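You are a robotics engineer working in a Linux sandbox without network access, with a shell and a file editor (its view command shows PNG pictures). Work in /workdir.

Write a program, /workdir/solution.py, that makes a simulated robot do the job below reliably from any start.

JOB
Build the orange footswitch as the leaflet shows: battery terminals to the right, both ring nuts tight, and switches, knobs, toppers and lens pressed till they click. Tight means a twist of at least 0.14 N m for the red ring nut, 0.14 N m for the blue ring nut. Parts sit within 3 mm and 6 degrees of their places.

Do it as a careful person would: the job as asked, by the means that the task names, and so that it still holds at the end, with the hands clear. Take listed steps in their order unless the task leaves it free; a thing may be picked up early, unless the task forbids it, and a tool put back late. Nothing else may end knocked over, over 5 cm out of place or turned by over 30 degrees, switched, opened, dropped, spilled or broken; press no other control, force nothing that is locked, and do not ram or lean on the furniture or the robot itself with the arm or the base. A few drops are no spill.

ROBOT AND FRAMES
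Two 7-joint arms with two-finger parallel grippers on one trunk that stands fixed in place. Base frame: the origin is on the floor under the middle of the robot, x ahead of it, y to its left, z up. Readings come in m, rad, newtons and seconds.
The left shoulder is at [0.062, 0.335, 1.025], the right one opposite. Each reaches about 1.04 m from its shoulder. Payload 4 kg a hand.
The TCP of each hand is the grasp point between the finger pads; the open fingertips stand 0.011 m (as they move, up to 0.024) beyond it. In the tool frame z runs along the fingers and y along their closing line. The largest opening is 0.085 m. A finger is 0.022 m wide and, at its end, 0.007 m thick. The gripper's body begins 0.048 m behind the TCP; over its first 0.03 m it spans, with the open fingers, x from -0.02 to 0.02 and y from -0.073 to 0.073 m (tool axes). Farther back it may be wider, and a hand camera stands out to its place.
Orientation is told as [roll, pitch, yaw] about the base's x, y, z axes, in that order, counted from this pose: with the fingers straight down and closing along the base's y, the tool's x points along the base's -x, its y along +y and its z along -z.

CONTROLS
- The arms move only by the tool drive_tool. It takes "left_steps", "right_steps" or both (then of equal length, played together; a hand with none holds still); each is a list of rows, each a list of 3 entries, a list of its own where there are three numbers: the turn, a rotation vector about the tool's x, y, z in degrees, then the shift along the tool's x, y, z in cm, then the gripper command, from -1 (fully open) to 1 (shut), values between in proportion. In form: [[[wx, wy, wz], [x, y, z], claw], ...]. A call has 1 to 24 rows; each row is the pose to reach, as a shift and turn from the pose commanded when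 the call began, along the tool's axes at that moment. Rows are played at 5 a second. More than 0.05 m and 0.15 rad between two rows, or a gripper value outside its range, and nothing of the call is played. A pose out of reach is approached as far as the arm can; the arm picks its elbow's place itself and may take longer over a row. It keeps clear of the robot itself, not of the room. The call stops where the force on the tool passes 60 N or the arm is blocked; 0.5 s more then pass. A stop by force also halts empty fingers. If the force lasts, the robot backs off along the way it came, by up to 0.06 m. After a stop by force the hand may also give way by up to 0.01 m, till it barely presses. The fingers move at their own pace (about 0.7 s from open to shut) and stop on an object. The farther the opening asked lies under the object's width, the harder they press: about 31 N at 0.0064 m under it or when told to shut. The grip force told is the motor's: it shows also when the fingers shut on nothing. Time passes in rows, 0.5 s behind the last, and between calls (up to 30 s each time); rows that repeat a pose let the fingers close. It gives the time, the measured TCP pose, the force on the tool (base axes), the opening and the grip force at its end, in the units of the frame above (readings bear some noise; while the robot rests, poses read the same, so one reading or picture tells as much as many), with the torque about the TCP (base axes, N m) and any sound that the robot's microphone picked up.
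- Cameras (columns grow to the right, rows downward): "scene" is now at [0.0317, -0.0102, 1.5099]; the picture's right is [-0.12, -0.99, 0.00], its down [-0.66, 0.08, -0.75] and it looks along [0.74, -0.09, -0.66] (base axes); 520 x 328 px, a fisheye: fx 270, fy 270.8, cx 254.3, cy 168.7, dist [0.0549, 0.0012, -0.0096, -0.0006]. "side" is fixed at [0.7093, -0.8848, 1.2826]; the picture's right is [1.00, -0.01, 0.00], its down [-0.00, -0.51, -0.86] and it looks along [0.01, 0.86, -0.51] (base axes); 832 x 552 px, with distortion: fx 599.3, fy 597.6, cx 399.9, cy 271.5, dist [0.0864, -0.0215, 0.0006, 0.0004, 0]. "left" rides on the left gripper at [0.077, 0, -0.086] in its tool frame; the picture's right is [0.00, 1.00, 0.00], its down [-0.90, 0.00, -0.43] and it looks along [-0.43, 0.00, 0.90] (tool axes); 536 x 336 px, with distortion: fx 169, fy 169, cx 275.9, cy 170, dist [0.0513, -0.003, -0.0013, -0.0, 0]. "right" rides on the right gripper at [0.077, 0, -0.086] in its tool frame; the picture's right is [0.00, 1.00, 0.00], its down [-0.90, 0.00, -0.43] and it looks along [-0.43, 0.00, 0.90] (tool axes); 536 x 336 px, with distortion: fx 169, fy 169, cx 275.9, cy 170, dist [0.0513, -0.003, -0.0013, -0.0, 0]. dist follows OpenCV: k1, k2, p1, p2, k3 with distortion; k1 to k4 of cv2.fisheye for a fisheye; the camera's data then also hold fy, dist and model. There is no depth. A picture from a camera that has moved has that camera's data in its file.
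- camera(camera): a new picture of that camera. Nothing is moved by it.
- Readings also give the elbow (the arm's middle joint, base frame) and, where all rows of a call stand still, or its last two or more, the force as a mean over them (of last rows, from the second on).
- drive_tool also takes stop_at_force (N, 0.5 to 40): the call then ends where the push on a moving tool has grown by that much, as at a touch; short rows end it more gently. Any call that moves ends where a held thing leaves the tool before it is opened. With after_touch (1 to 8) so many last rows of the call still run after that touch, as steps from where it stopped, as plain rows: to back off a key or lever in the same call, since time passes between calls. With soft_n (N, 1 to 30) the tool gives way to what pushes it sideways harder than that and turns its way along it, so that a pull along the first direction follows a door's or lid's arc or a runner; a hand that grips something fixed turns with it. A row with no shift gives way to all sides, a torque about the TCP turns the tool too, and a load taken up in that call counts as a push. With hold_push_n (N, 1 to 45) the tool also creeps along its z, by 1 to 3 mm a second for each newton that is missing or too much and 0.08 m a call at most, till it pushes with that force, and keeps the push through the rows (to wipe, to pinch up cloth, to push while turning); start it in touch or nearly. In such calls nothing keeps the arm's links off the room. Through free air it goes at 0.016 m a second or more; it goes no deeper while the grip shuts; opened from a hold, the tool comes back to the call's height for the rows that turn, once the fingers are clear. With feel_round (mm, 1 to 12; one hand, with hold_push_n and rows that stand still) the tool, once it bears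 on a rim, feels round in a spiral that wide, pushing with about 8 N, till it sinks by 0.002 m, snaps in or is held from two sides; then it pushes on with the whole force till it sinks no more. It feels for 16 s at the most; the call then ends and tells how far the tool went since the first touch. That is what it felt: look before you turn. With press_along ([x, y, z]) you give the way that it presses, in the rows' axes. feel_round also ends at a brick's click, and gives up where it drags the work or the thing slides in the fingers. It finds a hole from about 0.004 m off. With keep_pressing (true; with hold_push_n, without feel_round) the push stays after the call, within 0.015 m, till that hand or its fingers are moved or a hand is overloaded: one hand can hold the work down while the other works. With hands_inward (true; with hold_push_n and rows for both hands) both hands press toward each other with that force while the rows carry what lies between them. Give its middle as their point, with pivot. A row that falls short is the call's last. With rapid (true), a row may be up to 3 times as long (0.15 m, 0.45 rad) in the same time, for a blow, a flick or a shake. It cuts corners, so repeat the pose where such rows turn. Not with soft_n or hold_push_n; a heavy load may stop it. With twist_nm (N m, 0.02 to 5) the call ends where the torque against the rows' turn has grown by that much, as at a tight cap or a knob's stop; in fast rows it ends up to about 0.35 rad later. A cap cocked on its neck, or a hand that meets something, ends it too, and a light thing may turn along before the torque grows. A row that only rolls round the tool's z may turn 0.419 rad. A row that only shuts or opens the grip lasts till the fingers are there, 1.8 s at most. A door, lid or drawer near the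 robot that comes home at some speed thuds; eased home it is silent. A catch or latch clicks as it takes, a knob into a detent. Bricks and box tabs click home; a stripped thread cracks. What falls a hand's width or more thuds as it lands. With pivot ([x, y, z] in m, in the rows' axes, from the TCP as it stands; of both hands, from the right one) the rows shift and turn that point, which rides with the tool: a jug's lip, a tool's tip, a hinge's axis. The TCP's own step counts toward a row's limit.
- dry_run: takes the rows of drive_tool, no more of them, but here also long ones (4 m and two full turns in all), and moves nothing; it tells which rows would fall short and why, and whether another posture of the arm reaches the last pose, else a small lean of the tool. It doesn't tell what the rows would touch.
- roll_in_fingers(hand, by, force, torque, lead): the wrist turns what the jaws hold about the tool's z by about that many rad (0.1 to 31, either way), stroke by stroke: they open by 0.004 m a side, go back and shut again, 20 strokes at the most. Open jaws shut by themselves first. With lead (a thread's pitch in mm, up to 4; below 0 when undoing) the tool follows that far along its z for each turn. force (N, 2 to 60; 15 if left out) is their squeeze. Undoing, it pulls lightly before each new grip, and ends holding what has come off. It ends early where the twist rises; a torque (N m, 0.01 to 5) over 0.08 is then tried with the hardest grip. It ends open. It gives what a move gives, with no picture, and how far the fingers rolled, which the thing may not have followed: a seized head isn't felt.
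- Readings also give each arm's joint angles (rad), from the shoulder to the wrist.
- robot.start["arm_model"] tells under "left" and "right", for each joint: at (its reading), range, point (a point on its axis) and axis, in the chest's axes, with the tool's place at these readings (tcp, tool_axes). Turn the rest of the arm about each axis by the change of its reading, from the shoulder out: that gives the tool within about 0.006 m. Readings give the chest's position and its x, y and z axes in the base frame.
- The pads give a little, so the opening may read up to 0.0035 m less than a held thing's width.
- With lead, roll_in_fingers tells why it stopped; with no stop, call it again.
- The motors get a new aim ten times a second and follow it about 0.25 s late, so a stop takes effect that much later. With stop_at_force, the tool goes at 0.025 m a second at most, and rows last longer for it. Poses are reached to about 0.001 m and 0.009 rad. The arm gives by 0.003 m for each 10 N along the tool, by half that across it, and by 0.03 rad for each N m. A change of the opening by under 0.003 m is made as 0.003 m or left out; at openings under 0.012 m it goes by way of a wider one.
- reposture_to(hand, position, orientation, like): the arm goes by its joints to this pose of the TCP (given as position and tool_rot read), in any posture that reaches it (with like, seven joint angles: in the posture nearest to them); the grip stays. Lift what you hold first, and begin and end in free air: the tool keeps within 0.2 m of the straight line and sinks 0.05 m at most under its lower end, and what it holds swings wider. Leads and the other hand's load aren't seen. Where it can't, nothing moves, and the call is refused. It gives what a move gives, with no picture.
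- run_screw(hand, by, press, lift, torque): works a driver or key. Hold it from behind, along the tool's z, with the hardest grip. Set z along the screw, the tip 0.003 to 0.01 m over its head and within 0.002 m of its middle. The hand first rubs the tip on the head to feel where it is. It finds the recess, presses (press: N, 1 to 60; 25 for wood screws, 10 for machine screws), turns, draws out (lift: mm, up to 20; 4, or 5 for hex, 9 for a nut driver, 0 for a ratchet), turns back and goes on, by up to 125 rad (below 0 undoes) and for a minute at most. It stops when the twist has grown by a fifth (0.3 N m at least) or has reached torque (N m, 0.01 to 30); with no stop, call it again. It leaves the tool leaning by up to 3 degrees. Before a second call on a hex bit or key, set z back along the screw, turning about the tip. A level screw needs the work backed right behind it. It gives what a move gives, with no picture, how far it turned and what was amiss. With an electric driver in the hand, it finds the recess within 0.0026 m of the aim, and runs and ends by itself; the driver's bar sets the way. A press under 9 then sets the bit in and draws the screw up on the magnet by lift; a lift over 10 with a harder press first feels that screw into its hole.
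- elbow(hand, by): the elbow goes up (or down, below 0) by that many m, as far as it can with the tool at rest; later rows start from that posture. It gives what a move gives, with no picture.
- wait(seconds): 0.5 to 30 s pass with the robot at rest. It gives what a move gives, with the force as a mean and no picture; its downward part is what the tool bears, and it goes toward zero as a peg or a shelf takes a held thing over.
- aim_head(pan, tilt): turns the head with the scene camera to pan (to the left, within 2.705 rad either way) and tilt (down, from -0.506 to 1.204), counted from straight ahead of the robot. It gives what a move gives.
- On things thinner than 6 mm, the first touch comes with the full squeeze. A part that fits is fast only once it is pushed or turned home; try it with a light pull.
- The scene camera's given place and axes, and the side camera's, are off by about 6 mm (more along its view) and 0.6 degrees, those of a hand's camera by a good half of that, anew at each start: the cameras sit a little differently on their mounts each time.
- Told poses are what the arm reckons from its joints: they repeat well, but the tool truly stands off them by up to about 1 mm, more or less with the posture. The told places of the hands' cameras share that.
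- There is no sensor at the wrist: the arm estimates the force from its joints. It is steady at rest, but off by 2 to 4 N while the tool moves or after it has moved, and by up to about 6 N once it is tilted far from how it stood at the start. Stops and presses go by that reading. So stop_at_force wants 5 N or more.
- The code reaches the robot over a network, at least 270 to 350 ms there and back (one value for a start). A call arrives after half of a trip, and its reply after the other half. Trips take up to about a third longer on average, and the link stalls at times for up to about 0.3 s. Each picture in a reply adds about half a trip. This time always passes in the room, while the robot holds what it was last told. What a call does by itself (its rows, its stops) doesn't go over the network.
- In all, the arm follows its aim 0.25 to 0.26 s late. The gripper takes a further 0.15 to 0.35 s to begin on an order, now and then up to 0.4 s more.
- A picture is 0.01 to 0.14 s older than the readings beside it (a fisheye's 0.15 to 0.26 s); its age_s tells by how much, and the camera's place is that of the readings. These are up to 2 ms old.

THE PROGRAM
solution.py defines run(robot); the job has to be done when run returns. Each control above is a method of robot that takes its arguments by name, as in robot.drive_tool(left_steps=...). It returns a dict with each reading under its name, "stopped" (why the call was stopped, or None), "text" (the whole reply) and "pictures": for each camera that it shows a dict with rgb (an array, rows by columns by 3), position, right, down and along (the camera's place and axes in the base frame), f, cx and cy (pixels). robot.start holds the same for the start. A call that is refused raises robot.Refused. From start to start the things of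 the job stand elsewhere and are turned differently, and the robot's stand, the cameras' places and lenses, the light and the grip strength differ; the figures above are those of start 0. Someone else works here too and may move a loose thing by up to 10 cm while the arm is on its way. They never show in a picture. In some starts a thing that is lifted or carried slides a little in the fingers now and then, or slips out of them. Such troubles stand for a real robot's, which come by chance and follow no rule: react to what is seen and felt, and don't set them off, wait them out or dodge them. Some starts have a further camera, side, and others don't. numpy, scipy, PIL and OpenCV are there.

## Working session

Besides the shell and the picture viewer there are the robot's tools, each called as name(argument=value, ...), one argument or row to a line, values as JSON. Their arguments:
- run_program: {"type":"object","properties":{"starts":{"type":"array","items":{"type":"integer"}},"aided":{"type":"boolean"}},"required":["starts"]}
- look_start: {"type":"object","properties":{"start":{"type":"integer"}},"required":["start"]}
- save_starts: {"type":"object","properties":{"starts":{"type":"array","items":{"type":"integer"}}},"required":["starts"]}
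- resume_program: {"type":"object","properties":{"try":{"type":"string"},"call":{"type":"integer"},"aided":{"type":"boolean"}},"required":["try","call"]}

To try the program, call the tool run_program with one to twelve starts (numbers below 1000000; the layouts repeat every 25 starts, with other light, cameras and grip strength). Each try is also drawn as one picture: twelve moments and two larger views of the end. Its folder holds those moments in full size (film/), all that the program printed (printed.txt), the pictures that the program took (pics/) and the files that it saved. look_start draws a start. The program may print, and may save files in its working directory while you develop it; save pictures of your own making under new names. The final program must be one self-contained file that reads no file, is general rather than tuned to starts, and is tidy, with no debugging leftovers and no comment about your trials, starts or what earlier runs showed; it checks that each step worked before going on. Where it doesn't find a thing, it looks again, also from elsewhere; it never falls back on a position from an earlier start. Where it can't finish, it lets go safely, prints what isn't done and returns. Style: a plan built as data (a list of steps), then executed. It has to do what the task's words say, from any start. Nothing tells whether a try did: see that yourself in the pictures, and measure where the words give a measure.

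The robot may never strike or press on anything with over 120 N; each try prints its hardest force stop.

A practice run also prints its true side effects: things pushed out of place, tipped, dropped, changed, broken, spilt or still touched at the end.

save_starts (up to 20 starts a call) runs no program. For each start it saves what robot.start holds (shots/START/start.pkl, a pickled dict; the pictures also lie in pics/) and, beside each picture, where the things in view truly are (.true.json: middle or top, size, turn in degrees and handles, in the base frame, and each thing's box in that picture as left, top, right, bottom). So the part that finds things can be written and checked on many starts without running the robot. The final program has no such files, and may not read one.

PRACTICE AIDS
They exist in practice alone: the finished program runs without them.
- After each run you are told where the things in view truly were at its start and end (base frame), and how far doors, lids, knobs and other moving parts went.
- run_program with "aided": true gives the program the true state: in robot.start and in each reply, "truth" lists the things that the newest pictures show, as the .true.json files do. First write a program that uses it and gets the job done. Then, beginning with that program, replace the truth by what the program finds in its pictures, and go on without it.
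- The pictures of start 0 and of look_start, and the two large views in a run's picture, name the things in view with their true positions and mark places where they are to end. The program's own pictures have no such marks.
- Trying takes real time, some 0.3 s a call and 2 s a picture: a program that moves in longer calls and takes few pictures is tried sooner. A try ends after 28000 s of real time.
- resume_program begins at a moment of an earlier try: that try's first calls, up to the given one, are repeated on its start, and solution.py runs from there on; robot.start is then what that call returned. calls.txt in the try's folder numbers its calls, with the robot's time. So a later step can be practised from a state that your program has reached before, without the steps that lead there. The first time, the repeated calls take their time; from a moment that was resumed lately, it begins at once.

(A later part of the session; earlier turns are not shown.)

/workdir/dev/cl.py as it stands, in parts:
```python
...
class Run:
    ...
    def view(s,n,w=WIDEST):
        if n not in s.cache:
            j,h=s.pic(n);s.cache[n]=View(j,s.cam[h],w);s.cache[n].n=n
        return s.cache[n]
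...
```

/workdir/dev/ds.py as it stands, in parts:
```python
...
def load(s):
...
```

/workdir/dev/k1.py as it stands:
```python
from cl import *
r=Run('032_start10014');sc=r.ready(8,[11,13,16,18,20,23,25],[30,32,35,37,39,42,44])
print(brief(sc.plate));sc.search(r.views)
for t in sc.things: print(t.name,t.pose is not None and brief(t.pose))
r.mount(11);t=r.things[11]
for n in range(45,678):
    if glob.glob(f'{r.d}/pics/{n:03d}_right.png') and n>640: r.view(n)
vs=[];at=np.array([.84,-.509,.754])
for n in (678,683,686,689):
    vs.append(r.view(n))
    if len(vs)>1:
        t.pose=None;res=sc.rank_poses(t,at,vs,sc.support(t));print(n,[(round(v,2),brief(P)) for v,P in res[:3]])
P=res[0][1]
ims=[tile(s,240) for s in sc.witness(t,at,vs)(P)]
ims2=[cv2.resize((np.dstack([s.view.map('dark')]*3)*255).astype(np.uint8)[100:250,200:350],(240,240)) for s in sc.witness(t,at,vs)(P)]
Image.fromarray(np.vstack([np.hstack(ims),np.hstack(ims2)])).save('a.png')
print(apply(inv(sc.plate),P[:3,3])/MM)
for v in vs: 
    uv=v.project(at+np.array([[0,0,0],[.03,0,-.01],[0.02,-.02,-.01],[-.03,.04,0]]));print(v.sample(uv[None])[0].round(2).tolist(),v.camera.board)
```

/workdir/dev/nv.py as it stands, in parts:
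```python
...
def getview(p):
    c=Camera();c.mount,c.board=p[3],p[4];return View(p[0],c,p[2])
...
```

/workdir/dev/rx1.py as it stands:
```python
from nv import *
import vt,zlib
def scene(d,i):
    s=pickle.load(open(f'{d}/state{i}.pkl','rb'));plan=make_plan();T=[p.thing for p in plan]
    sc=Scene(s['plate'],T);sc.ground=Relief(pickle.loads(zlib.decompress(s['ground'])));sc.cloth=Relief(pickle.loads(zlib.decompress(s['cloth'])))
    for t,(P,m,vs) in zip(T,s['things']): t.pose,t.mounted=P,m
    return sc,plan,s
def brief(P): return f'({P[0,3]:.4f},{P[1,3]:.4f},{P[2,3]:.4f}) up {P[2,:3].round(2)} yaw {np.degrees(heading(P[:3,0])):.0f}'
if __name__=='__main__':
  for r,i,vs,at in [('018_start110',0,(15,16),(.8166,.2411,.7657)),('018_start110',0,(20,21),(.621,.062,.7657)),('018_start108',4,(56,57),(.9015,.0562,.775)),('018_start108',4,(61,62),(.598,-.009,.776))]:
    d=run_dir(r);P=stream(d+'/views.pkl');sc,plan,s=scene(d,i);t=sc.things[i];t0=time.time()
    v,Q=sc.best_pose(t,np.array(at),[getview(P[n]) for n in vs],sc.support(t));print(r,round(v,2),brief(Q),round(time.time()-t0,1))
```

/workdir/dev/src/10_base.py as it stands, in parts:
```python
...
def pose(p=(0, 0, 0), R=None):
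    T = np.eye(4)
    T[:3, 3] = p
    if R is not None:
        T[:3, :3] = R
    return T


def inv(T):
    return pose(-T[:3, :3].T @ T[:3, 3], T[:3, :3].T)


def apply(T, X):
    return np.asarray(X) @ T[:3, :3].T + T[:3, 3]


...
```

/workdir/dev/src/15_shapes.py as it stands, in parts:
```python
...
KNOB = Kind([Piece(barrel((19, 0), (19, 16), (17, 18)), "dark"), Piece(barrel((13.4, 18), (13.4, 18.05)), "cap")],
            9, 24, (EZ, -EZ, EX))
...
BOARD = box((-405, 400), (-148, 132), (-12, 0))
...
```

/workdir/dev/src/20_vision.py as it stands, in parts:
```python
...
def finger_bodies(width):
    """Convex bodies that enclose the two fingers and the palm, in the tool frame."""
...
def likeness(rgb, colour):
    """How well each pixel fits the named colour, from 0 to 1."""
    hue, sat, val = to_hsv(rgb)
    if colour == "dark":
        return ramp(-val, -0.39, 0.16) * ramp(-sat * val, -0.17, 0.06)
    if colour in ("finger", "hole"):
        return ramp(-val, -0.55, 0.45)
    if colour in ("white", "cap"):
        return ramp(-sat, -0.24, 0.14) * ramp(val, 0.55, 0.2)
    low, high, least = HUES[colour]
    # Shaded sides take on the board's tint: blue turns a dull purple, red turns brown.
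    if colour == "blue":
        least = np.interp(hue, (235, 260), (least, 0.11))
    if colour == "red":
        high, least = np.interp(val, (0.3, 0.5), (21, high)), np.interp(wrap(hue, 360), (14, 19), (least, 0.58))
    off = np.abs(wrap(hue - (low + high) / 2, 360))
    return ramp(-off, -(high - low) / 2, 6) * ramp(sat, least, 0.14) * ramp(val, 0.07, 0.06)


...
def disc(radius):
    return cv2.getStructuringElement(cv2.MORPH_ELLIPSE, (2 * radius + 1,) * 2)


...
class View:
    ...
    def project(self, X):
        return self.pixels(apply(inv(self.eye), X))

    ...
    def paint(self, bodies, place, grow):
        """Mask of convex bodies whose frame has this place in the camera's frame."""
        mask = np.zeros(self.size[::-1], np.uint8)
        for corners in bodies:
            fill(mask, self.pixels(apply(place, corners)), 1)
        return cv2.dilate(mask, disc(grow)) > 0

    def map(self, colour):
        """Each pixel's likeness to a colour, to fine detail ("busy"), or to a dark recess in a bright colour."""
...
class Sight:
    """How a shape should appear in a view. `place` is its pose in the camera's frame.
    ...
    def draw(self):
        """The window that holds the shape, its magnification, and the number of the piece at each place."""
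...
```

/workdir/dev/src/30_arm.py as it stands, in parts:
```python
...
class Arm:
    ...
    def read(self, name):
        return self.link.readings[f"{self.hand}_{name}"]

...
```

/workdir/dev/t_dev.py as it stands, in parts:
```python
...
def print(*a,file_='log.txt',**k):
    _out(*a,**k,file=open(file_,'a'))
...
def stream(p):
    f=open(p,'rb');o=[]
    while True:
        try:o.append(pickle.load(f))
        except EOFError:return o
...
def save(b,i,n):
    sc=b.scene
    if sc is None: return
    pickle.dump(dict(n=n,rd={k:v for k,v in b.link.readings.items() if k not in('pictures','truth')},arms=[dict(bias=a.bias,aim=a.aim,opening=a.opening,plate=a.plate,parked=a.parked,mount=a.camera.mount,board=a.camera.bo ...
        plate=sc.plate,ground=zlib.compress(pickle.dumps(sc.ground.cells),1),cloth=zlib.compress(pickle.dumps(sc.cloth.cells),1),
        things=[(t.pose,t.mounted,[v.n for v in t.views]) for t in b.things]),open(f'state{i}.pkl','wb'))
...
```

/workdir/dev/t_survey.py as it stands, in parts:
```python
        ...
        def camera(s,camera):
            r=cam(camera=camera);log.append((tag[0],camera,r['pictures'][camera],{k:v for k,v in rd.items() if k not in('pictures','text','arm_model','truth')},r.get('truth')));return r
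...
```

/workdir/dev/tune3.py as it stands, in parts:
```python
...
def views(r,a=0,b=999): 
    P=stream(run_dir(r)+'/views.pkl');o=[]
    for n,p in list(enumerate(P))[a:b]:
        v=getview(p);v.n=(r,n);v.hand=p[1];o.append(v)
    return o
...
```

View /workdir/dev/a.png

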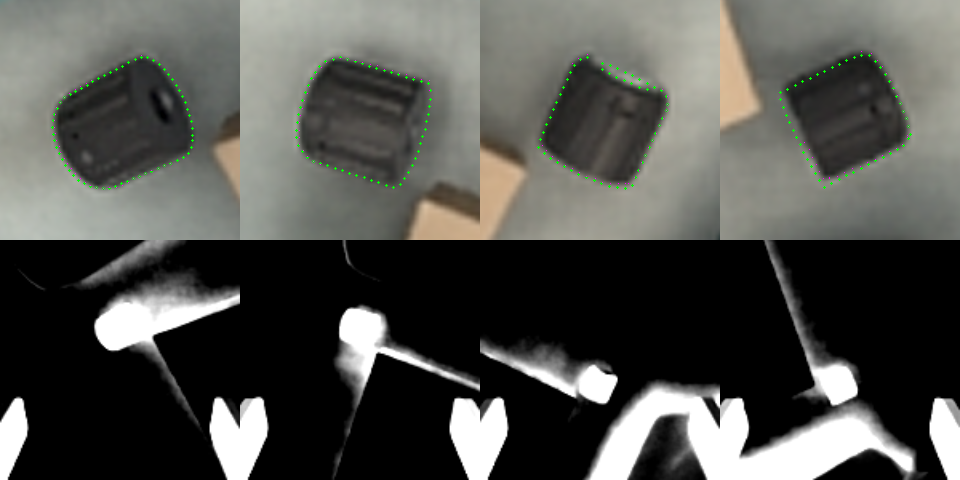

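```bash
cd /workdir/dev; cat > k2.py <<'EOF'
exec(open('k1.py').read().split("P=res[0][1]")[0].replace("print(t.name","0 and print(t.name"))
t.pose=res[0][1]
class A(Arm):
    def __init__(s): pass
ims=[]
for v in vs+[r.view(691,.045),r.view(705)]:
    im=cv2.resize((np.clip(v.rgb,0,1)*255).astype(np.uint8),None,fx=3,fy=3,interpolation=cv2.INTER_CUBIC)
    c=BOARD[7];pts=np.array([c-[.05,0,0],c,c-[0,.05,0]])
    uv=(v.project(apply(sc.plate,pts))+.5)*3-.5
    cv2.polylines(im,[uv.astype(np.int32)],False,(255,0,0),1)
    m=((v.project(t.pose[:3,3])+.5)*3).astype(int);ims.append(cv2.getRectSubPix(im,(360,360),tuple(map(float,m))))
Image.fromarray(np.vstack([np.hstack(ims[:3]),np.hstack(ims[3:])])).save('a.png')
T=r.view(691).tool;print(T.round(3))
EOF
python3 k2.py; cat src/30_arm.py
```

```text
(0.6961,-0.1003,0.7572) up [0. 0. 1.] yaw -90
683 [(np.float64(0.62), '(0.8401,-0.5088,0.7546) up [0.99 0.13 0.  ] yaw 93'), (np.float64(0.62), '(0.8401,-0.5089,0.7546) up [ 0.99  0.13 -0.  ] yaw 93'), (np.float64(0.57), '(0.8397,-0.5105,0.7543) up [ 0.  0. -1.] yaw 167')]
686 [(np.float64(0.63), '(0.8400,-0.5090,0.7546) up [0.99 0.13 0.  ] yaw 95'), (np.float64(0.63), '(0.8400,-0.5090,0.7546) up [ 0.99  0.13 -0.  ] yaw 94'), (np.float64(0.59), '(0.8400,-0.5105,0.7543) up [ 0.  0. -1.] yaw -173')]
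689 [(np.float64(0.62), '(0.8402,-0.5090,0.7546) up [0.99 0.13 0.  ] yaw 94'), (np.float64(0.59), '(0.8398,-0.5095,0.7543) up [ 0.  0. -1.] yaw 170'), (np.float64(0.57), '(0.8410,-0.5091,0.7529) up [ 0.96 -0.19 -0.18] yaw -132')]
[[ 0.93  0.02  0.36  0.83]
 [-0.08 -0.96  0.26 -0.53]
 [ 0.35 -0.27 -0.9   0.81]
 [ 0.    0.    0.    1.  ]]


# ------------------------------------------------------------------ the arms

FINGERS_DOWN = np.diag([-1.0, 1.0, -1.0])
UPPER_ARM, FOREARM, WRIST_TO_TCP = 0.4208, 0.3144, 0.3095
WORK_REACH, TRAVEL_REACH = 0.728, 0.733
# The room to the left of the plate: how far off the wall is, and the nearest corner of the shelf on it.
WALL, SHELF = 0.74, np.array([0.22, 0.51, 1.33])
# The push that makes a part click (N).
PUSH = 37
# The ring nuts: their thread's pitch and length, and the twist they get (N m), safely over the 0.14 asked for.
PITCH, THREAD, TWIST = 1 * MM, 6.5 * MM, 0.25


def tool_axes(yaw):
    """Axes of a tool with its fingers down; at a yaw of zero its camera is on the robot's side."""
    return turn(yaw * EZ) @ FINGERS_DOWN


def approach(T):
    """The way out for open fingers: upward, but along the pads."""
    return unit(EZ - T[2, 1] * T[:3, 1])


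def between(start, goal, step, turns=0):
    """Tool poses on the straight way from start to goal, with so many full turns added to its roll."""
    lean, shift = swing(start[:3, 2], goal[:3, 2]), goal[:3, 3] - start[:3, 3]
    roll = heading((turn(lean) @ start[:3, :3]).T @ goal[:3, 0]) + 2 * np.pi * turns
    count = int(np.ceil(max(np.linalg.norm(shift) / step, np.hypot(np.linalg.norm(lean), roll) / 0.14, 1)))
    return [pose(start[:3, 3] + f * shift, turn(f * lean) @ start[:3, :3] @ turn(f * roll * EZ))
            for f in np.arange(1, count + 1) / count]


class Setback(Exception):
    """Something didn't go as planned; the step may be tried again."""


class Link:
    """The robot, its latest readings, and whether the last telling sound was that of a part clicking home."""

    def __init__(self, robot):
        self.robot, self.readings, self.clicked = robot, dict(robot.start), False

    def call(self, control, **arguments):
        try:
            reply = getattr(self.robot, control)(**arguments)
        except self.robot.Refused as refusal:
            raise Setback(f"a call was refused: {refusal}") from refusal
        self.readings.update(reply)
        for sound in re.findall("click|snap|pop", " ".join(re.findall("heard:.*", reply["text"]))):
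            self.clicked = sound != "pop"
        return reply


class Load:
    """A thing in the fingers: its pose in the tool frame, its width when it sits square between the pads,
    and the tool's pose where it was taken. `sag` is the room that it gets in case it swings down in the grip."""

    def __init__(self, thing, held, width, origin):
        self.thing, self.held, self.width, self.origin = thing, held, width, origin
        self.sag = 0.5 * max(thing.kind.radius - 0.02, 0)


class Arm:
    """One arm. Its poses are those that its camera's data imply, which the readings miss by `bias`.

    `aim` is the pose last commanded, and `plate` is where this arm sees the plate.
    """

    def __init__(self, link, hand):
        self.link, self.hand, self.side = link, hand, 1 if hand == "left" else -1
        self.camera, self.plate = Camera(), pose([0.7, 0, BENCH_HEIGHT])
        self.shoulder = np.array(link.readings["chest position"]) + [0.060, 0.330 * self.side, 0]
        self.bias = np.zeros(3)
        self.aim, self.opening, self.load, self.parked, self.home = self.tool, self.width, None, False, None

    def read(self, name):
        return self.link.readings[f"{self.hand}_{name}"]

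    @property
    def tool(self):
        R = Rotation.from_euler("xyz", self.read("tool_rot")).as_matrix() @ FINGERS_DOWN
        return pose(self.read("position") + self.bias, R)

    @property
    def width(self):
        return float(self.read("width"))

    @property
    def roll(self):
        """The last joint's angle, growing with the tool's yaw."""
        return -self.side * self.read("joint angles")[6]

    def posture(self, T):
        """For tool poses T and a raised elbow: the elbow, the wrist, and the last joint's angle."""
        wrist = T[..., :3, 3] - WRIST_TO_TCP * T[..., :3, 2]
        far = np.linalg.norm(wrist - self.shoulder, axis=-1, keepdims=True)
        out = (wrist - self.shoulder) / far
        cos = np.clip((UPPER_ARM ** 2 + far ** 2 - FOREARM ** 2) / (2 * UPPER_ARM * far), -1, 1)
        elbow = self.shoulder + UPPER_ARM * (cos * out + np.sqrt(1 - cos ** 2) * unit(EZ - out * out[..., 2:]))
        forearm = wrist - elbow
        return elbow, wrist, np.arctan2((forearm * T[..., :3, 1]).sum(-1), (forearm * T[..., :3, 0]).sum(-1))

    def reaches(self, T, reach=WORK_REACH):
        """Whether the arm can work at these poses, clear of its limits, the room and the other arm."""
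        elbow, wrist, roll = self.posture(T)
        far, forearm, z = np.linalg.norm(wrist - self.shoulder, axis=-1), unit(wrist - elbow), T[..., :3, 2]
        straight = (forearm * z).sum(-1)
        folded = (unit(np.cross(np.cross(elbow - self.shoulder, forearm), forearm)) * z).sum(-1)
        to_shelf = np.linalg.norm(np.maximum((elbow - SHELF - self.plate[1, 3] * EY) * [1, -1, -1], 0), axis=-1)
        aside = wrist[..., 1] - self.plate[1, 3]
        return ((far < reach) & (far > 0.42) & (straight < 0.92) & (straight > -0.3) & (folded > -0.1)
                & (abs(roll) < 2.65) & (to_shelf > 0.13) & (aside < WALL - 0.13) & (self.side * aside > -0.2))

    def within_reach(self, T, reach=TRAVEL_REACH):
        """T, drawn toward the shoulder as far as needed."""
        span = T[:3, 3] - WRIST_TO_TCP * T[:3, 2] - self.shoulder
        level = np.hypot(*span[:2])
        excess = level - np.sqrt(max(reach ** 2 - span[2] ** 2, 0.04))
        return shifted(T, -max(excess, 0) / level * span * [1, 1, 0])

    def route(self, start, goal, step):
        """Poses from the present posture to the goal, rolling the way round that the last joint allows."""
        path = between(start, goal, step)
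        joint = np.unwrap(self.posture(np.array([start] + path))[2])
        end = joint[-1] + 2 * np.pi * np.round((self.roll - joint[0]) / (2 * np.pi))
        if abs(end) < np.pi or abs(joint[-1] - joint[0]) < 0.3:
            return path
        return between(start, goal, step, np.sign(end))

    def play(self, path, opening=None, late=0, **options):
        """Plays the poses as rows, with a new opening `late` rows on. Returns why the arm stopped early, or None."""
        for done in range(0, len(path), 22):
            rows, back = [], inv(self.aim)
            for n, T in enumerate(path[done:done + 22], done):
                if opening is not None and n >= late:
                    self.opening = opening
                step, claw = back @ T, float(np.clip(1 - 2 * self.opening / 0.0853, -1, 1))
                rows.append([(turn_of(step[:3, :3]) / DEG).tolist(), (100 * step[:3, 3]).tolist(), claw])
            reply = self.link.call("drive_tool", **{f"{self.hand}_steps": rows}, **options)
            stopped = reply["stopped"] or "".join(re.findall("out of reach.*", reply["text"]))
            self.aim = self.on_line(self.aim, T) if "row's line" in stopped else self.tool if stopped else T
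            if self.load and (self.width < self.load.width - 4 * MM or "left the tool" in stopped):
                raise Setback(f"the {self.load.thing.name} slipped in the fingers")
            if stopped:
                return stopped
        return None

    def on_line(self, start, goal):
        """The pose on the straight way from start to goal that the tool has got to."""
        way = unit(goal[:3, 3] - start[:3, 3])
        return shifted(start, way * (way @ (self.tool - start)[:3, 3]))

    def move(self, path, opening=None, settle=0, late=0):
        """Moves through free air, and learns from where the tool ends how it follows its aim."""
        before, path = self.aim, [self.within_reach(T) for T in path]
        stopped = self.play(path + [path[-1]] * settle, opening, late)
        if stopped:
            raise Setback(f"the {self.hand} arm was stopped: {stopped}")
        miss = np.r_[self.tool[:3, 3] - self.aim[:3, 3], turn_of(self.tool[:3, :3] @ self.aim[:3, :3].T)]
        turned = np.linalg.norm(turn_of(before[:3, :3] @ self.aim[:3, :3].T)) > 2 * DEG
        trust = [0.4 if np.linalg.norm(miss[:3]) < 1.5 * MM else 0.9] * 3
        trust += [0.9 if np.linalg.norm(miss[3:]) > 0.014 else 0.3 * turned] * 3
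        self.aim = nudged(self.aim, miss * trust)

    def sweep(self, path, opening, late):
        """A long move. Turning a leaning tool makes the elbow wander, so it is brought back up on the way."""
        done, wander = 0, 0.0
        self.raise_elbow()
        for n, (a, b) in enumerate(zip(path, path[1:-1]), 1):
            wander += np.linalg.norm(turn_of(a[:3, :3].T @ b[:3, :3])) * np.hypot(*b[:2, 2])
            if wander > 0.5:
                self.move(path[done:n + 1], opening, late=late - done)
                self.raise_elbow()
                done, wander = n, 0.0
        self.move(path[done:], opening, settle=2, late=late - done)
        self.raise_elbow()

    def go(self, goal, opening=None, settle=0, step=0.045):
        self.move(self.route(self.aim, goal, step), opening, settle)

    def rise(self, distance):
        """Goes up slowly, along the pads, and gives up if something holds the hand back."""
        goal = self.within_reach(shifted(self.aim, distance * approach(self.aim)))
        if self.play(between(self.aim, goal, 5 * MM), stop_at_force=20):
            raise Setback(f"the {self.hand} hand is held back")

    def touch(self, goal, force, beyond=0.0, step=2.5 * MM):
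        """Moves to the goal, and `beyond` under it, till it pushes with this force. Ends without a push,
        and returns how far the tool stays over the goal. An early stop counts only if it happens again."""
        for _ in range(2):
            stopped = self.play(between(self.aim, shifted(goal, -beyond * EZ), step), stop_at_force=force)
            if not stopped or self.tool[2, 3] - goal[2, 3] < 4 * MM:
                break
        if not stopped and self.tool[2, 3] - self.aim[2, 3] > 2 * MM:
            self.play([shifted(self.aim, (self.tool[2, 3] - self.aim[2, 3] - MM) * EZ)] * 2)
        return self.tool[2, 3] - goal[2, 3]

    def push(self):
        self.touch(self.aim, PUSH, 0.016, 1.5 * MM)

    def feel_round(self, force):
        """Pushes down while feeling round for a way in."""
        self.play([self.aim] * 8, hold_push_n=force, feel_round=3, press_along=(-self.aim[2, :3]).tolist())

    def turn_nut(self, by):
        """Rolls a nut along its thread, till it is tight at most. Returns whether the twist got that high."""
        reply = self.link.call("roll_in_fingers", hand=self.hand, by=by, force=15, torque=TWIST,
                               lead=float(np.sign(by)) * PITCH / MM)
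        self.aim = self.tool
        return "torque asked for" in (reply["stopped"] or "")

    def grip(self, opening):
        self.play([self.aim], opening)
        return self.width

    def raise_elbow(self):
        """Brings the elbow back up where it has wandered sideways."""
        if np.linalg.norm(self.posture(self.tool)[0] - self.read("elbow")) > 0.05:
            goal = self.aim
            self.link.call("elbow", hand=self.hand, by=0.2)
            self.aim = self.tool
            self.go(goal)

    def unrolled(self, by):
        """The aim, rolled toward the middle of the last joint's range."""
        return self.aim @ spun(by * np.sign(self.roll))

    def note_home(self):
        """Notes the present posture, with the tool a little higher, as one to come back to."""
        self.home = {"position": (self.read("position") + 0.09 * EZ).tolist(),
                     "orientation": list(self.read("tool_rot")), "like": list(self.read("joint angles"))}

    def unwind(self):
        """Goes home by the joints if the wrist has turned over or run against its end."""
        if abs(self.roll) > 3.03 or self.read("joint angles")[5] < 0:
            print("unwind", self.read("joint angles"))  #DBG
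            high = shifted(self.unrolled(0.6), (self.home["position"][2] - self.aim[2, 3]) * EZ)
            self.play(between(self.aim, self.within_reach(high), 0.03))
            self.link.call("reposture_to", hand=self.hand, **self.home)
            self.aim = self.tool

    def look(self):
        view = View(self.link.call("camera", camera=self.hand)["pictures"][self.hand], self.camera, self.width)
        miss = view.tool[:3, 3] - self.tool[:3, 3]
        self.bias = self.bias + 0.7 * miss
        self.aim = shifted(self.aim, 0.7 * miss)
        return view

    def camera_over(self, point, yaw, height):
        """The tool pose that has the camera this high over the point."""
        R = tool_axes(yaw)
        return self.within_reach(pose(point + height * EZ - R @ MOUNT[:3, 3], R), WORK_REACH)
```

View /workdir/dev/a.png

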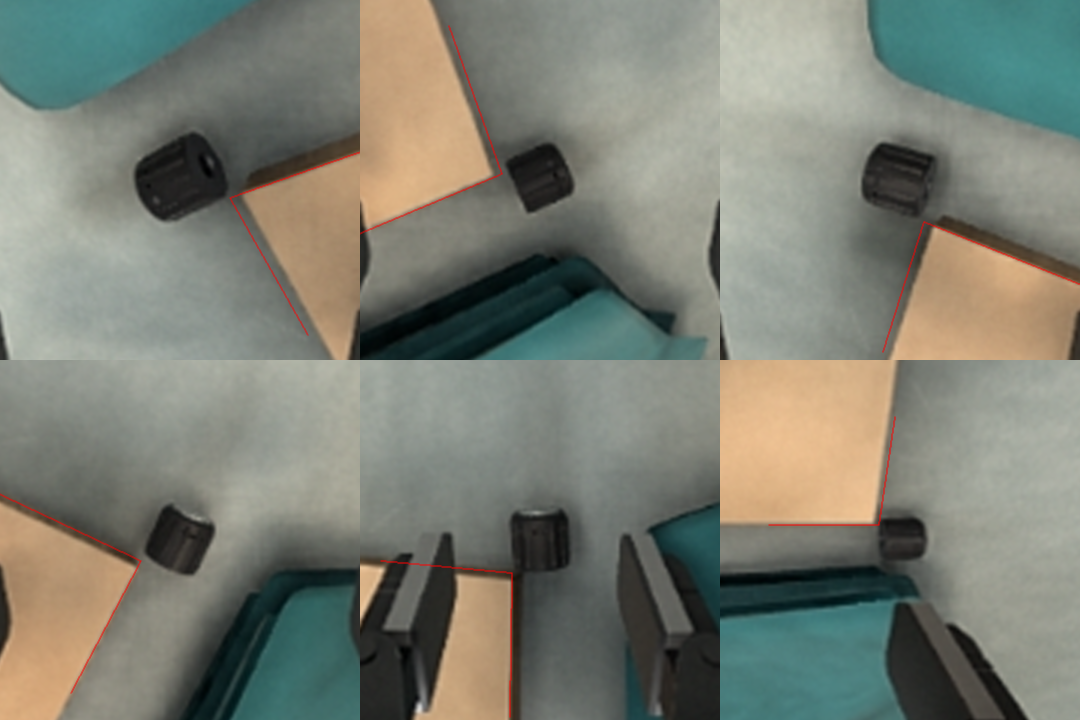

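```bash
cd /workdir/runs; for d in *_start*; do n=${d##*start}; if [ $((n%25)) -eq 14 ]; then echo "== $d"; [ -f $d/log.txt ] && grep -h "^knob\|Setback" $d/log.txt | head -8 || cat $d/printed.txt | head -5; fi; done; grep -n "" 032_start10014/calls.txt | sed -n '560,600p' | cut -c1-100 | head -5; cat ../dev/t_dev.py
```

```text
== 008_start14
== 017_start114
knob (0.7030,-0.4191,0.7663) up [-0.  0.  1.] yaw -3
knob (0.6822,-0.4749,0.7663) up [-0.  0.  1.] yaw -0
knob (0.8407,-0.5078,0.7548) up [1. 0. 0.] yaw -176
Setback with the red switch: the fingers met something at the red switch
== 028_start8014
knob (0.7034,-0.4184,0.7661) up [-0.  0.  1.] yaw -3
knob (0.6827,-0.4742,0.7661) up [-0.  0.  1.] yaw 2
knob (0.8420,-0.5073,0.7545) up [0.99 0.13 0.  ] yaw 93
== 029_start9014
The footswitch is built.
== 032_start10014
Setback with the battery: the battery slipped in the fingers
Setback with the knob: the fingers met something at the knob
Setback with the knob: the knob isn't to be made out
Setback with the knob: the knob isn't to be made out
Setback with the knob: the knob isn't to be made out
560:560 1482.8 s roll_in_fingers
561:561 1484.1 s drive_tool
562:562 1485.5 s drive_tool
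563:563 1490.8 s drive_tool
564:564 1493.7 s drive_tool


import pickle,time,traceback,os,zlib
DEBUG=True
np.set_printoptions(suppress=True,linewidth=200,precision=4)
_out=print
def print(*a,file_='log.txt',**k):
    _out(*a,**k,file=open(file_,'a'))
def brief(P,tool=False):
    if tool:
        e=Rotation.from_matrix(P[:3,:3]@FINGERS_DOWN).as_euler('ZYX',degrees=True).round().astype(int)
        return f'({P[0,3]:.3f},{P[1,3]:.3f},{P[2,3]:.3f}) {e[0]%360}/{e[1]}/{e[2]}'
    return f'({P[0,3]:.4f},{P[1,3]:.4f},{P[2,3]:.4f}) up {P[2,:3].round(2)} yaw {np.degrees(heading(P[:3,0])):.0f}'
PICS=[]
TRUTH=[None]
def NOTE(tag,view,thing,P,free):
    if TRUTH[0] and tag=='held':
        W=view.tool@P;k=thing.kind;c=apply(W,np.array([k.corners.min(0),k.corners.max(0)]).mean(0))
        t=min(TRUTH[0],key=lambda t:np.linalg.norm(t['centre']-c))
        print('   truth',t['name'],((c-t['centre'])/MM).round(1),'tilt',t['tilt'],round(np.degrees(angle(W[:3,2],EZ)),1),'yaw',t['yaw'],round(np.degrees(heading(W[:3,0])),1))
    pickle.dump((tag,view.n,getattr(thing,'name',None) or ('lid' if thing is LID else 'plate'),P,np.packbits(free)),open('notes.pkl','ab'))
def TRUE(thing,P):
    if TRUTH[0] and P is not None:
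        k=thing.kind;c=apply(P,np.array([k.corners.min(0),k.corners.max(0)]).mean(0))
        t=min([t for t in TRUTH[0] if t['name'].split()[-1]==thing.name.split()[-1]] or TRUTH[0],key=lambda t:np.linalg.norm(t['centre']-c))
        print('   TRUE',t['name'],((c-t['centre'])/MM).round(1),'tilt',t['tilt'],round(np.degrees(angle(P[:3,2],EZ)),1),'yaw',t['yaw'],round(np.degrees(heading(P[:3,0])),1),t.get('foot_top_z'))
_look=Arm.look
def look(self):
    v=_look(self);v.n=len(PICS)
    PICS.append(1);pickle.dump((self.link.robot.last,self.hand,v.width,self.camera.mount,self.camera.board),open('views.pkl','ab'))
    print('  view',v.n,self.hand,brief(v.tool,True),file_='replies.txt');return v
Arm.look=look
def stream(p):
    f=open(p,'rb');o=[]
    while True:
        try:o.append(pickle.load(f))
        except EOFError:return o
class Proxy:
    def __init__(s,r,n=0): s.r,s.n,s.start,s.Refused=r,n,r.start,r.Refused
    def __getattr__(s,name):
        def f(**k):
            rep=getattr(s.r,name)(**k);s.n+=1
            if name=='camera': s.last=rep['pictures'][k['camera']];TRUTH[0]=rep.get('truth')
            o={a:(len(b) if 'steps' in a else np.round(b,3).tolist() if not isinstance(b,str) else b) for a,b in k.items()}
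            h='left' if 'left_steps' in k or k.get('hand')=='left' else 'right'
            if name!='camera':
                ex=[l for l in rep['text'].split('\n') if not l.startswith(('clock','left_','right_','chest','head pan','left joints','right joints'))]
                _out(s.n,name.replace('drive_tool',''),*[f'{a}={b}' for a,b in o.items()],'|t',rep.get('clock'),*[(np.round(rep[h+'_'+q],4).tolist()) for q in('position','tool_rot','contact_force','wrist_torque','width','gripper_force','elbow','joint angles')],*ex,file=open('replies.txt','a'))
            if rep.get('stopped') and ('as much as was asked' not in rep['stopped'] or '(hand on' in rep['stopped']) or 'heard' in rep['text'] or name=='drive_tool' and 'out of reach' in rep['text']: print('  call',s.n,(rep['stopped'] or ''.join(re.findall('out of reach.*',rep['text']))[45:]).replace('the force on the tool changed by as much as was asked','TOUCH')[:110],re.findall('heard:.*',rep['text']))
            if 'leant' in rep['text']: print('Setback LEANT',s.n,re.findall('.*leant.*',rep['text']))
            if 0: print('  call',s.n,rep['stopped'][:150].replace('the force on the tool changed by as much as was asked; the commanded pose now lies on the row\'s line, as far along as the tool got','TOUCH').replace('the force on the tool changed by as much as was asked','TOUCH')[:90])
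            return rep
        return f
def save(b,i,n):
    sc=b.scene
    if sc is None: return
    pickle.dump(dict(n=n,rd={k:v for k,v in b.link.readings.items() if k not in('pictures','truth')},arms=[dict(bias=a.bias,aim=a.aim,opening=a.opening,plate=a.plate,parked=a.parked,mount=a.camera.mount,board=a.camera.board) for a in b.arms],
        plate=sc.plate,ground=zlib.compress(pickle.dumps(sc.ground.cells),1),cloth=zlib.compress(pickle.dumps(sc.cloth.cells),1),
        things=[(t.pose,t.mounted,[v.n for v in t.views]) for t in b.things]),open(f'state{i}.pkl','wb'))
def restore(b,folder,i,copy=True):
    d=pickle.load(open(f'{folder}/state{i}.pkl','rb'));pics=stream(f'{folder}/views.pkl')
    for a,s in zip(b.arms,d['arms']):
        a.bias,a.aim,a.opening,a.plate,a.parked,a.camera.mount,a.camera.board=[s[k] for k in('bias','aim','opening','plate','parked','mount','board')]
    b.scene=Scene(d['plate'],b.things);b.scene.ground=Relief(pickle.loads(zlib.decompress(d['ground'])));b.scene.cloth=Relief(pickle.loads(zlib.decompress(d['cloth'])))
    V={}
    for t,(P,m,vs) in zip(b.things,d['things']):
        for n in vs:
            if n not in V:
                p=pics[n];V[n]=View(p[0],b.arms[HANDS.index(p[1])].camera,p[2]);V[n].n=len(PICS);PICS.append(1)
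                if copy: pickle.dump(p,open('views.pkl','ab'))
        t.pose,t.mounted,t.views=P,m,[V[n] for n in vs]
    return d
def extra(b,plan): pass
START=int(re.findall(r'start(\d+)',os.getcwd())[-1]) if 'start' in os.getcwd() else -1
def hook(b,plan,i): pass
DROPS={305:{0:.3,3:.25,5:.3,6:.5,14:.3},330:{1:.3,4:.1,7:.4,9:.4,12:.5}}.get(START,{})
STEP=[0]
_insert=Builder.insert
def insert(self,step,move):
    if STEP[0] in DROPS:
        f=DROPS.pop(STEP[0]);arm=move.arm;P=shifted(arm.aim,f*(move.place-arm.aim)[:3,3]*[1,1,0]+0.025*EZ)
        self.fly(arm,P);load,arm.load=arm.load,None;arm.grip(min(arm.width+.02,.085));arm.play([arm.aim]*3);arm.go(shifted(arm.aim,.03*EZ));arm.grip(0);arm.load=load
        print('Setback injected at',brief(P,True))
    return _insert(self,step,move)
Builder.insert=insert
def run(robot):
    plan=make_plan();things=[s.thing for s in plan];R=Proxy(robot);first=0;t0=time.time()
    try:
        if RESUME:
            folder,first='/workdir/runs/'+RESUME[0],RESUME[1]
            d=pickle.load(open(f'{folder}/state{first}.pkl','rb'));R.start={**d['rd'],**robot.start};R.n=d['n']
            b=Builder(R,things);restore(b,folder,first)
        else:
            b=Builder(R,things)
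            try: b.get_ready()
            except Setback as e: print('Setback',e)
        for i in range(first,UPTO):
            STEP[0]=i;save(b,i,R.n);print('=====',i,things[i].name,'call',R.n,'clock',b.link.readings.get('clock'),'real',round(time.time()-t0),'cpu',round(time.process_time()))
            if not b.carry_out(plan[i]): _out('FAILED at',i,things[i].name);break
            if hook(b,plan,i): break
        else:
            save(b,UPTO,R.n);extra(b,plan);_out('done')
        b.withdraw();print('===== end call',R.n,'clock',b.link.readings.get('clock'),'real',round(time.time()-t0),'cpu',round(time.process_time()),'MB',__import__('resource').getrusage(0).ru_maxrss//1000)
        _out(*[l[:90] for l in open('log.txt') if l.startswith('Setback')][:6],sep='')
    except Exception:
        print(traceback.format_exc());_out(traceback.format_exc()[-400:])
```

```bash
cd /workdir/dev; cat alldata.py; cat > k3.py <<'EOF'
from rx1 import *
data=[x for x in pickle.load(open('alldata.pkl','rb')) if 'knob' in x['name']]
rows=[]
for run in sorted({x['run'] for x in data}):
    d='/workdir/runs/'+run;P=stream(d+'/views.pkl');K=[];F=[];K9=[]
    for x in data:
        if x['run']!=run: continue
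        for n in x['ns']:
            v=getview(P[n]);s=Sight(v,KNOB,inv(v.eye)@x['P'],v.free);w,z,lab=s.draw()
            m=cv2.resize((lab==1).astype(np.float32),v.free[w].shape[::-1],interpolation=cv2.INTER_AREA)
            m=cv2.erode((m>.95).astype(np.uint8),disc(1))>0
            val=v.rgb.max(-1)
            if m.sum()>20: K.append(np.median(val[w][m]));K9.append(np.percentile(val[w][m],90))
            fm=v.paint(finger_bodies(v.width)[2::3]+finger_bodies(v.width)[-1:],inv(v.camera.mount),0)&v.framed
            F.append(np.percentile(val[fm],30))
    if K: rows.append((np.median(F),np.median(K),np.max(K),np.median(K9),np.max(K9),run))
for r in sorted(rows): print(' '.join(f'{a:.2f}' for a in r[:5]),r[5])
EOF
python3 k3.py | awk 'NR%2==1 || NR>60'
```

```text
from nv import *
import os
data=[]
for d in sorted(glob.glob('/workdir/runs/*')):
    if not os.path.exists(d+'/notes.pkl') or not os.path.exists(d+'/log.txt'): continue
    L=open(d+'/log.txt').read().split('\n')
    try: NN=stream(d+'/notes.pkl');P=stream(d+'/views.pkl')
    except Exception as e: continue
    step=0;ex=[]
    for i,l in enumerate(L):
        if l.startswith('===== ') and l.split()[1].isdigit(): step=int(l.split()[1])
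        if l.startswith('examine ') and 'False' not in l: ex.append((l,L[i+1],step))
    groups=[list(g) for k,g in itertools.groupby([n for n in NN if n[0]=='exam'],key=lambda n:n[3].tobytes())]
    if len(groups)!=len(ex): print('skip',d,len(groups),len(ex));continue
    for g,(l,t,step) in zip(groups,ex):
        if 'TRUE' not in t or not os.path.exists(f'{d}/state{step}.pkl'): continue
        err=np.array(re.findall(r'\[(.*?)\]',t)[0].split(),float)
        data.append(dict(run=d.split('/')[-1],ns=[n[1] for n in g],P=g[0][3],tilt=float(re.findall(r'tilt (\S+)',t)[0]),err=err,name=g[0][2],step=step,line=l))
pickle.dump(data,open('alldata.pkl','wb'));print(len(data),collections.Counter(x['name'] for x in data))
0.13 0.16 0.18 0.21 0.24 023_start305
0.14 0.12 0.12 0.16 0.18 017_start103
0.14 0.13 0.18 0.18 0.22 023_start6030
0.14 0.13 0.17 0.18 0.23 028_start8016
0.14 0.15 0.19 0.19 0.29 018_start110
0.15 0.15 0.17 0.19 0.24 023_start110
0.15 0.14 0.19 0.18 0.23 017_start119
0.15 0.11 0.15 0.16 0.20 028_start8012
0.15 0.14 0.21 0.20 0.25 017_start100
0.15 0.12 0.15 0.16 0.18 028_start8022
0.15 0.17 0.19 0.23 0.24 028_start8017
0.15 0.16 0.18 0.21 0.23 017_start106
0.15 0.12 0.14 0.16 0.19 016_start111
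0.16 0.16 0.21 0.20 0.26 028_start8013
0.16 0.15 0.18 0.21 0.24 023_start117
0.16 0.13 0.18 0.18 0.23 028_start8015
0.17 0.13 0.17 0.18 0.22 017_start112
0.17 0.13 0.17 0.21 0.22 023_start113
0.17 0.14 0.16 0.19 0.21 023_start122
0.17 0.17 0.18 0.21 0.26 028_start8020
0.18 0.15 0.15 0.18 0.19 028_start8021
```

```bash
cd /workdir/dev; python3 alldata.py | tail -1;  python3 k3.py; grep -n -A14 "===== 11" ../runs/028_start8014/log.txt | cut -c1-160;  grep -n -A14 "===== 11" ../runs/017_start114/log.txt | cut -c1-160
```

```text
1296 Counter({'cover': 167, 'lens': 160, 'battery': 156, 'knob': 150, 'red switch': 142, 'blue switch': 126, 'washer': 105, 'card': 85, 'blue topper': 58, 'red topper': 53, 'red ring nut': 51, 'blue ring nut': 43})
0.13 0.16 0.18 0.21 0.24 023_start305
0.13 0.11 0.13 0.15 0.16 023_start121
0.14 0.12 0.12 0.16 0.18 017_start103
0.14 0.12 0.16 0.18 0.54 017_start114
0.14 0.13 0.18 0.18 0.22 023_start6030
0.14 0.14 0.18 0.18 0.27 023_start1005
0.14 0.13 0.17 0.18 0.23 028_start8016
0.14 0.13 0.19 0.18 0.24 018_start119
0.14 0.15 0.19 0.19 0.29 018_start110
0.15 0.14 0.18 0.19 0.26 028_start8014
0.15 0.15 0.17 0.19 0.24 023_start110
0.15 0.14 0.18 0.18 0.24 028_start8019
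0.15 0.14 0.19 0.18 0.23 017_start119
0.15 0.10 0.15 0.15 0.19 016_start120
0.15 0.11 0.15 0.16 0.20 028_start8012
0.15 0.15 0.18 0.19 0.22 023_start6056
0.15 0.14 0.21 0.20 0.25 017_start100
0.15 0.14 0.18 0.19 0.26 018_start104
0.15 0.12 0.15 0.16 0.18 028_start8022
0.15 0.15 0.18 0.21 0.24 016_start102
0.15 0.17 0.19 0.23 0.24 028_start8017
0.15 0.15 0.50 0.23 0.54 018_start108
0.15 0.16 0.18 0.21 0.23 017_start106
0.15 0.13 0.15 0.17 0.22 018_start1007
0.15 0.12 0.14 0.16 0.19 016_start111
0.15 0.14 0.15 0.18 0.23 017_start109
0.16 0.16 0.21 0.20 0.26 028_start8013
0.16 0.13 0.15 0.17 0.22 018_start116
0.16 0.15 0.18 0.21 0.24 023_start117
0.16 0.16 0.20 0.19 0.26 017_start101
0.16 0.13 0.18 0.18 0.23 028_start8015
0.17 0.15 0.16 0.20 0.22 018_start122
0.17 0.13 0.17 0.18 0.22 017_start112
0.17 0.14 0.15 0.20 0.25 023_start118
0.17 0.13 0.17 0.21 0.22 023_start113
0.17 0.15 0.19 0.21 0.27 023_start123
0.17 0.14 0.16 0.19 0.21 023_start122
0.17 0.14 0.19 0.20 0.24 018_start115
0.17 0.17 0.18 0.21 0.26 028_start8020
0.18 0.16 0.17 0.23 0.27 028_start8024
0.18 0.15 0.15 0.18 0.19 028_start8021
259:===== 11 knob call 493 clock 1365.2 real 2578 cpu 39
260-examine knob 2 0.66 (0.8408,-0.5081,0.7545) up [ 0.99  0.13 -0.  ] yaw 96
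261-   TRUE fluted knob [0.8 0.9 0.5] tilt 87 90.0 yaw -88.0 95.8 [0.741, 0.767]
262-examine knob 3 0.67 (0.8404,-0.5074,0.7541) up [ 0.  0. -1.] yaw -171
263-   TRUE fluted knob [0.4 1.6 0.1] tilt 87 180.0 yaw -88.0 -171.2 [0.741, 0.767]
264-plan cost 1.8 39.8 False
265-move right (0.829,-0.499,0.773) 324/-30/0 False
266-hover 0.77 (0.8402,-0.5087,0.7541) up [ 0.  0. -1.] yaw -161 [-0.1 -1.3  0. ]
267-wrong width 25.7
268-examine knob 2 0.64 (0.8401,-0.5093,0.7545) up [0.99 0.13 0.  ] yaw 96
269-   TRUE fluted knob [0.1 0.7 0.5] tilt 87 90.0 yaw -88.0 96.1 [0.741, 0.767]
270-examine knob 3 0.65 (0.8397,-0.5086,0.7541) up [ 0.  0. -1.] yaw -177
271-   TRUE fluted knob [-0.3  1.4  0.1] tilt 87 180.0 yaw -88.0 -176.9 [0.741, 0.767]
272-plan cost 1.9 40.3 False
273-move right (0.833,-0.498,0.774) 303/-32/0 False
273:===== 11 knob call 529 clock 1494.4 real 1536 cpu 51
274-examine knob 2 0.96 (0.6819,-0.4751,0.7663) up [-0.  0.  1.] yaw -2
275-   TRUE fluted knob [-0.1 -0.1  0.3] tilt 0 0.0 yaw 87.0 -2.0 [0.757, 0.775]
276-plan cost 0.0 0.0
277-move right (0.682,-0.475,0.785) 238/0/0 (0.704,-0.128,0.829) 270/0/0 True
278-hover 1.02 (0.6819,-0.4751,0.7663) up [-0.  0.  1.] yaw -2 [ 0. -0.  0.]
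279-in hand 0.99 0.98 [-0.  -0.   0.1] [ 0.   0.6 -0. ] 18.8
280-   truth fluted knob [-0.1 -0.3 -0.4] tilt 0 0.6 yaw 119.0 30.1
281-plate [0.2 0.6] -0.04 0.72
282-above [-0.3 -0.  18. ] allowed 4.0 [-0.3  0.3 -1.4] False
283-touch [0.  0.5 0.8] allowed 4.0 [-0.3  0.9 -1.5] False
284-  call 547  ['heard: snap']
285-push [ 0.2  0.9 -0.5] allowed 4.0 [-0.4  0.   2.5] True
286-===== 12 red topper call 550 clock 1537.9 real 1572 cpu 51
287-examine red topper 2 0.95 (0.6258,-0.3343,0.7633) up [-0.  0.  1.] yaw -10
```

```bash
cd /workdir/dev; grep -n -A40 "===== 11" ../runs/028_start8014/log.txt | tail -26 | cut -c1-160; cp src/20_vision.py /tmp/v.bak; python3 reg.py knob
for p in "0.32 0.14 0.17 0.06" "0.30 0.12 0.10 0.06" "0.27 0.10 0.08 0.06"; do set -- $p; sed "s/ramp(-val, -0.39, 0.16) \* ramp(-sat \* val, -0.17, 0.06)/ramp(-val, -$1, $2) * ramp(-sat * val, -$3, $4)/" /tmp/v.bak > src/20_vision.py; echo "== $p"; python3 reg.py knob; python3 k1.py | grep "^68" | cut -c1-250; done; cp /tmp/v.bak src/20_vision.py
```

```text
274-hover 0.73 (0.8398,-0.5100,0.7541) up [ 0.  0. -1.] yaw -162 [ 0.1 -1.4  0. ]
275-wrong width 24.2
276-examine knob 2 0.63 (0.8393,-0.5109,0.7541) up [ 0.  0. -1.] yaw 177
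277-   TRUE fluted knob [0.3 0.1 0.1] tilt 87 180.0 yaw -86.0 176.9 [0.741, 0.767]
278-examine knob 3 0.65 (0.8392,-0.5105,0.7541) up [ 0.  0. -1.] yaw -179
279-   TRUE fluted knob [0.2 0.5 0.1] tilt 87 180.0 yaw -86.0 -178.5 [0.741, 0.767]
280-plan cost 7.3 41.2 False
281-move right (0.830,-0.495,0.768) 121/60/0 False
282-hover 0.67 (0.8391,-0.5111,0.7541) up [ 0.  0. -1.] yaw -174 [-0.1 -0.6  0. ]
283-grip 17.9 [-0.   0.  -0.1] [ 0.  -0.3  0. ]
284-stop (0.627,-0.273,0.785) 113/-30/0
285-in hand 0.56 0.77 [1.7 0.  3.6] [-0.  -0.6  0. ] 17.9 [0.92]
286-   truth fluted knob [0.1 1.9 4.1] tilt 88 89.2 yaw -58.0 -157.1
287-examine knob 2 0.81 (0.6209,-0.2594,0.7661) up [ 0.  0. -1.] yaw 180
288-   TRUE fluted knob [-0.1 -0.4  0.1] tilt 87 180.0 yaw -61.0 179.8 [0.753, 0.779]
289-examine knob 3 0.8 (0.6212,-0.2581,0.7666) up [1. 0. 0.] yaw -158
290-   TRUE fluted knob [0.2 1.  0.6] tilt 87 90.0 yaw -61.0 -158.0 [0.753, 0.779]
291-plan cost 0.9 18.9 False
292-move right (0.633,-0.253,0.785) 202/-24/0 False
293-hover 0.69 (0.6212,-0.2582,0.7666) up [1. 0. 0.] yaw -159 [ 0.  -0.1  0. ]
294-grip 18.7 [-0.   0.  -0.1] [0.  0.2 0. ]
295-stop (0.617,-0.203,0.779) 105/66/0
296-in hand 0.89 0.93 [-0.2 -0.   0.2] [-0.   2.4 -0. ] 18.7 [1.24]
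297-   truth fluted knob [0.3 0.8 0.7] tilt 3 2.3 yaw -99.0 105.0
298-examine knob 2 0.7 (0.6212,-0.2185,0.7661) up [-0.  0.  1.] yaw -4
299-   TRUE fluted knob [0.2 1.5 0.1] tilt 0 0.0 yaw -98.0 -3.9 [0.757, 0.775]
018_start108 knob [117, 118] true 0.0 now 90 0.31 225.6 margin 0.019 was 90 0.29
knob upright 138 margin pct [0.203, 0.332, 0.399] contested 0.01
knob other 12 margin pct [0.005, 0.011, 0.017] contested 1.0
bad 1 of 150 mean score 0.907 p5 0.66 cpu 0.33
== 0.32 0.14 0.17 0.06
017_start114 knob [110, 109] true 87.0 now 180 0.78 2.1 margin 0.0 was 180 0.78
018_start108 knob [117, 118] true 0.0 now 90 0.32 227.6 margin 0.008 was 90 0.29
knob upright 138 margin pct [0.302, 0.387, 0.435] contested 0.01
knob other 12 margin pct [0.031, 0.058, 0.062] contested 0.08
bad 2 of 150 mean score 0.924 p5 0.81 cpu 0.31
683 [(np.float64(0.8), '(0.8404,-0.5090,0.7546) up [ 0.99  0.13 -0.  ] yaw 96'), (np.float64(0.8), '(0.8404,-0.5090,0.7546) up [ 0.99  0.13 -0.  ] yaw 96'), (np.float64(0.72), '(0.8414,-0.5086,0.7534) up [ 0.96 -0.09 -0.28] yaw -103')]
686 [(np.float64(0.81), '(0.8402,-0.5090,0.7546) up [ 0.99  0.13 -0.  ] yaw 95'), (np.float64(0.81), '(0.8402,-0.5090,0.7546) up [0.99 0.13 0.  ] yaw 95'), (np.float64(0.72), '(0.8397,-0.5094,0.7543) up [ 0.  0. -1.] yaw 175')]
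689 [(np.float64(0.79), '(0.8405,-0.5089,0.7546) up [0.99 0.13 0.  ] yaw 95'), (np.float64(0.79), '(0.8405,-0.5089,0.7546) up [0.99 0.13 0.  ] yaw 95'), (np.float64(0.73), '(0.8405,-0.5094,0.7545) up [ 0.96 -0.14 -0.24] yaw -116')]
== 0.30 0.12 0.10 0.06
018_start108 knob [117, 118] true 0.0 now 90 0.32 227.3 margin 0.018 was 90 0.29
knob upright 138 margin pct [0.327, 0.375, 0.414] contested 0.01
knob other 12 margin pct [0.053, 0.073, 0.08] contested 0.08
bad 1 of 150 mean score 0.874 p5 0.8 cpu 0.33
683 [(np.float64(0.84), '(0.8403,-0.5089,0.7546) up [ 0.99  0.13 -0.  ] yaw 96'), (np.float64(0.84), '(0.8403,-0.5089,0.7546) up [0.99 0.13 0.  ] yaw 96'), (np.float64(0.73), '(0.8400,-0.5094,0.7543) up [ 0.  0. -1.] yaw 168')]
686 [(np.float64(0.85), '(0.8403,-0.5090,0.7546) up [0.99 0.13 0.  ] yaw 95'), (np.float64(0.85), '(0.8403,-0.5090,0.7546) up [0.99 0.13 0.  ] yaw 95'), (np.float64(0.74), '(0.8398,-0.5097,0.7543) up [ 0.  0. -1.] yaw 178')]
689 [(np.float64(0.83), '(0.8405,-0.5089,0.7546) up [0.99 0.13 0.  ] yaw 95'), (np.float64(0.83), '(0.8405,-0.5089,0.7546) up [ 0.99  0.13 -0.  ] yaw 95'), (np.float64(0.75), '(0.8398,-0.5091,0.7543) up [ 0.  0. -1.] yaw 164')]
== 0.27 0.10 0.08 0.06
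018_start108 knob [117, 118] true 0.0 now 90 0.31 227.6 margin 0.023 was 90 0.29
knob upright 138 margin pct [0.299, 0.343, 0.375] contested 0.01
knob other 12 margin pct [0.052, 0.066, 0.101] contested 0.08
bad 1 of 150 mean score 0.79 p5 0.68 cpu 0.34
683 [(np.float64(0.89), '(0.8408,-0.5087,0.7535) up [0.99 0.06 0.08] yaw 146'), (np.float64(0.89), '(0.8408,-0.5087,0.7535) up [0.99 0.07 0.08] yaw 140'), (np.float64(0.76), '(0.8399,-0.5097,0.7543) up [ 0.  0. -1.] yaw 164')]
686 [(np.float64(0.9), '(0.8407,-0.5087,0.7534) up [0.98 0.18 0.08] yaw 116'), (np.float64(0.9), '(0.8407,-0.5087,0.7534) up [0.98 0.18 0.08] yaw 116'), (np.float64(0.81), '(0.8407,-0.5087,0.7536) up [1.   0.02 0.08] yaw 167')]
689 [(np.float64(0.87), '(0.8405,-0.5089,0.7546) up [ 0.99  0.13 -0.  ] yaw 95'), (np.float64(0.87), '(0.8405,-0.5089,0.7546) up [ 0.99  0.13 -0.  ] yaw 95'), (np.float64(0.77), '(0.8400,-0.5101,0.7560) up [ 0.97 -0.06 -0.25] yaw -102')]
```

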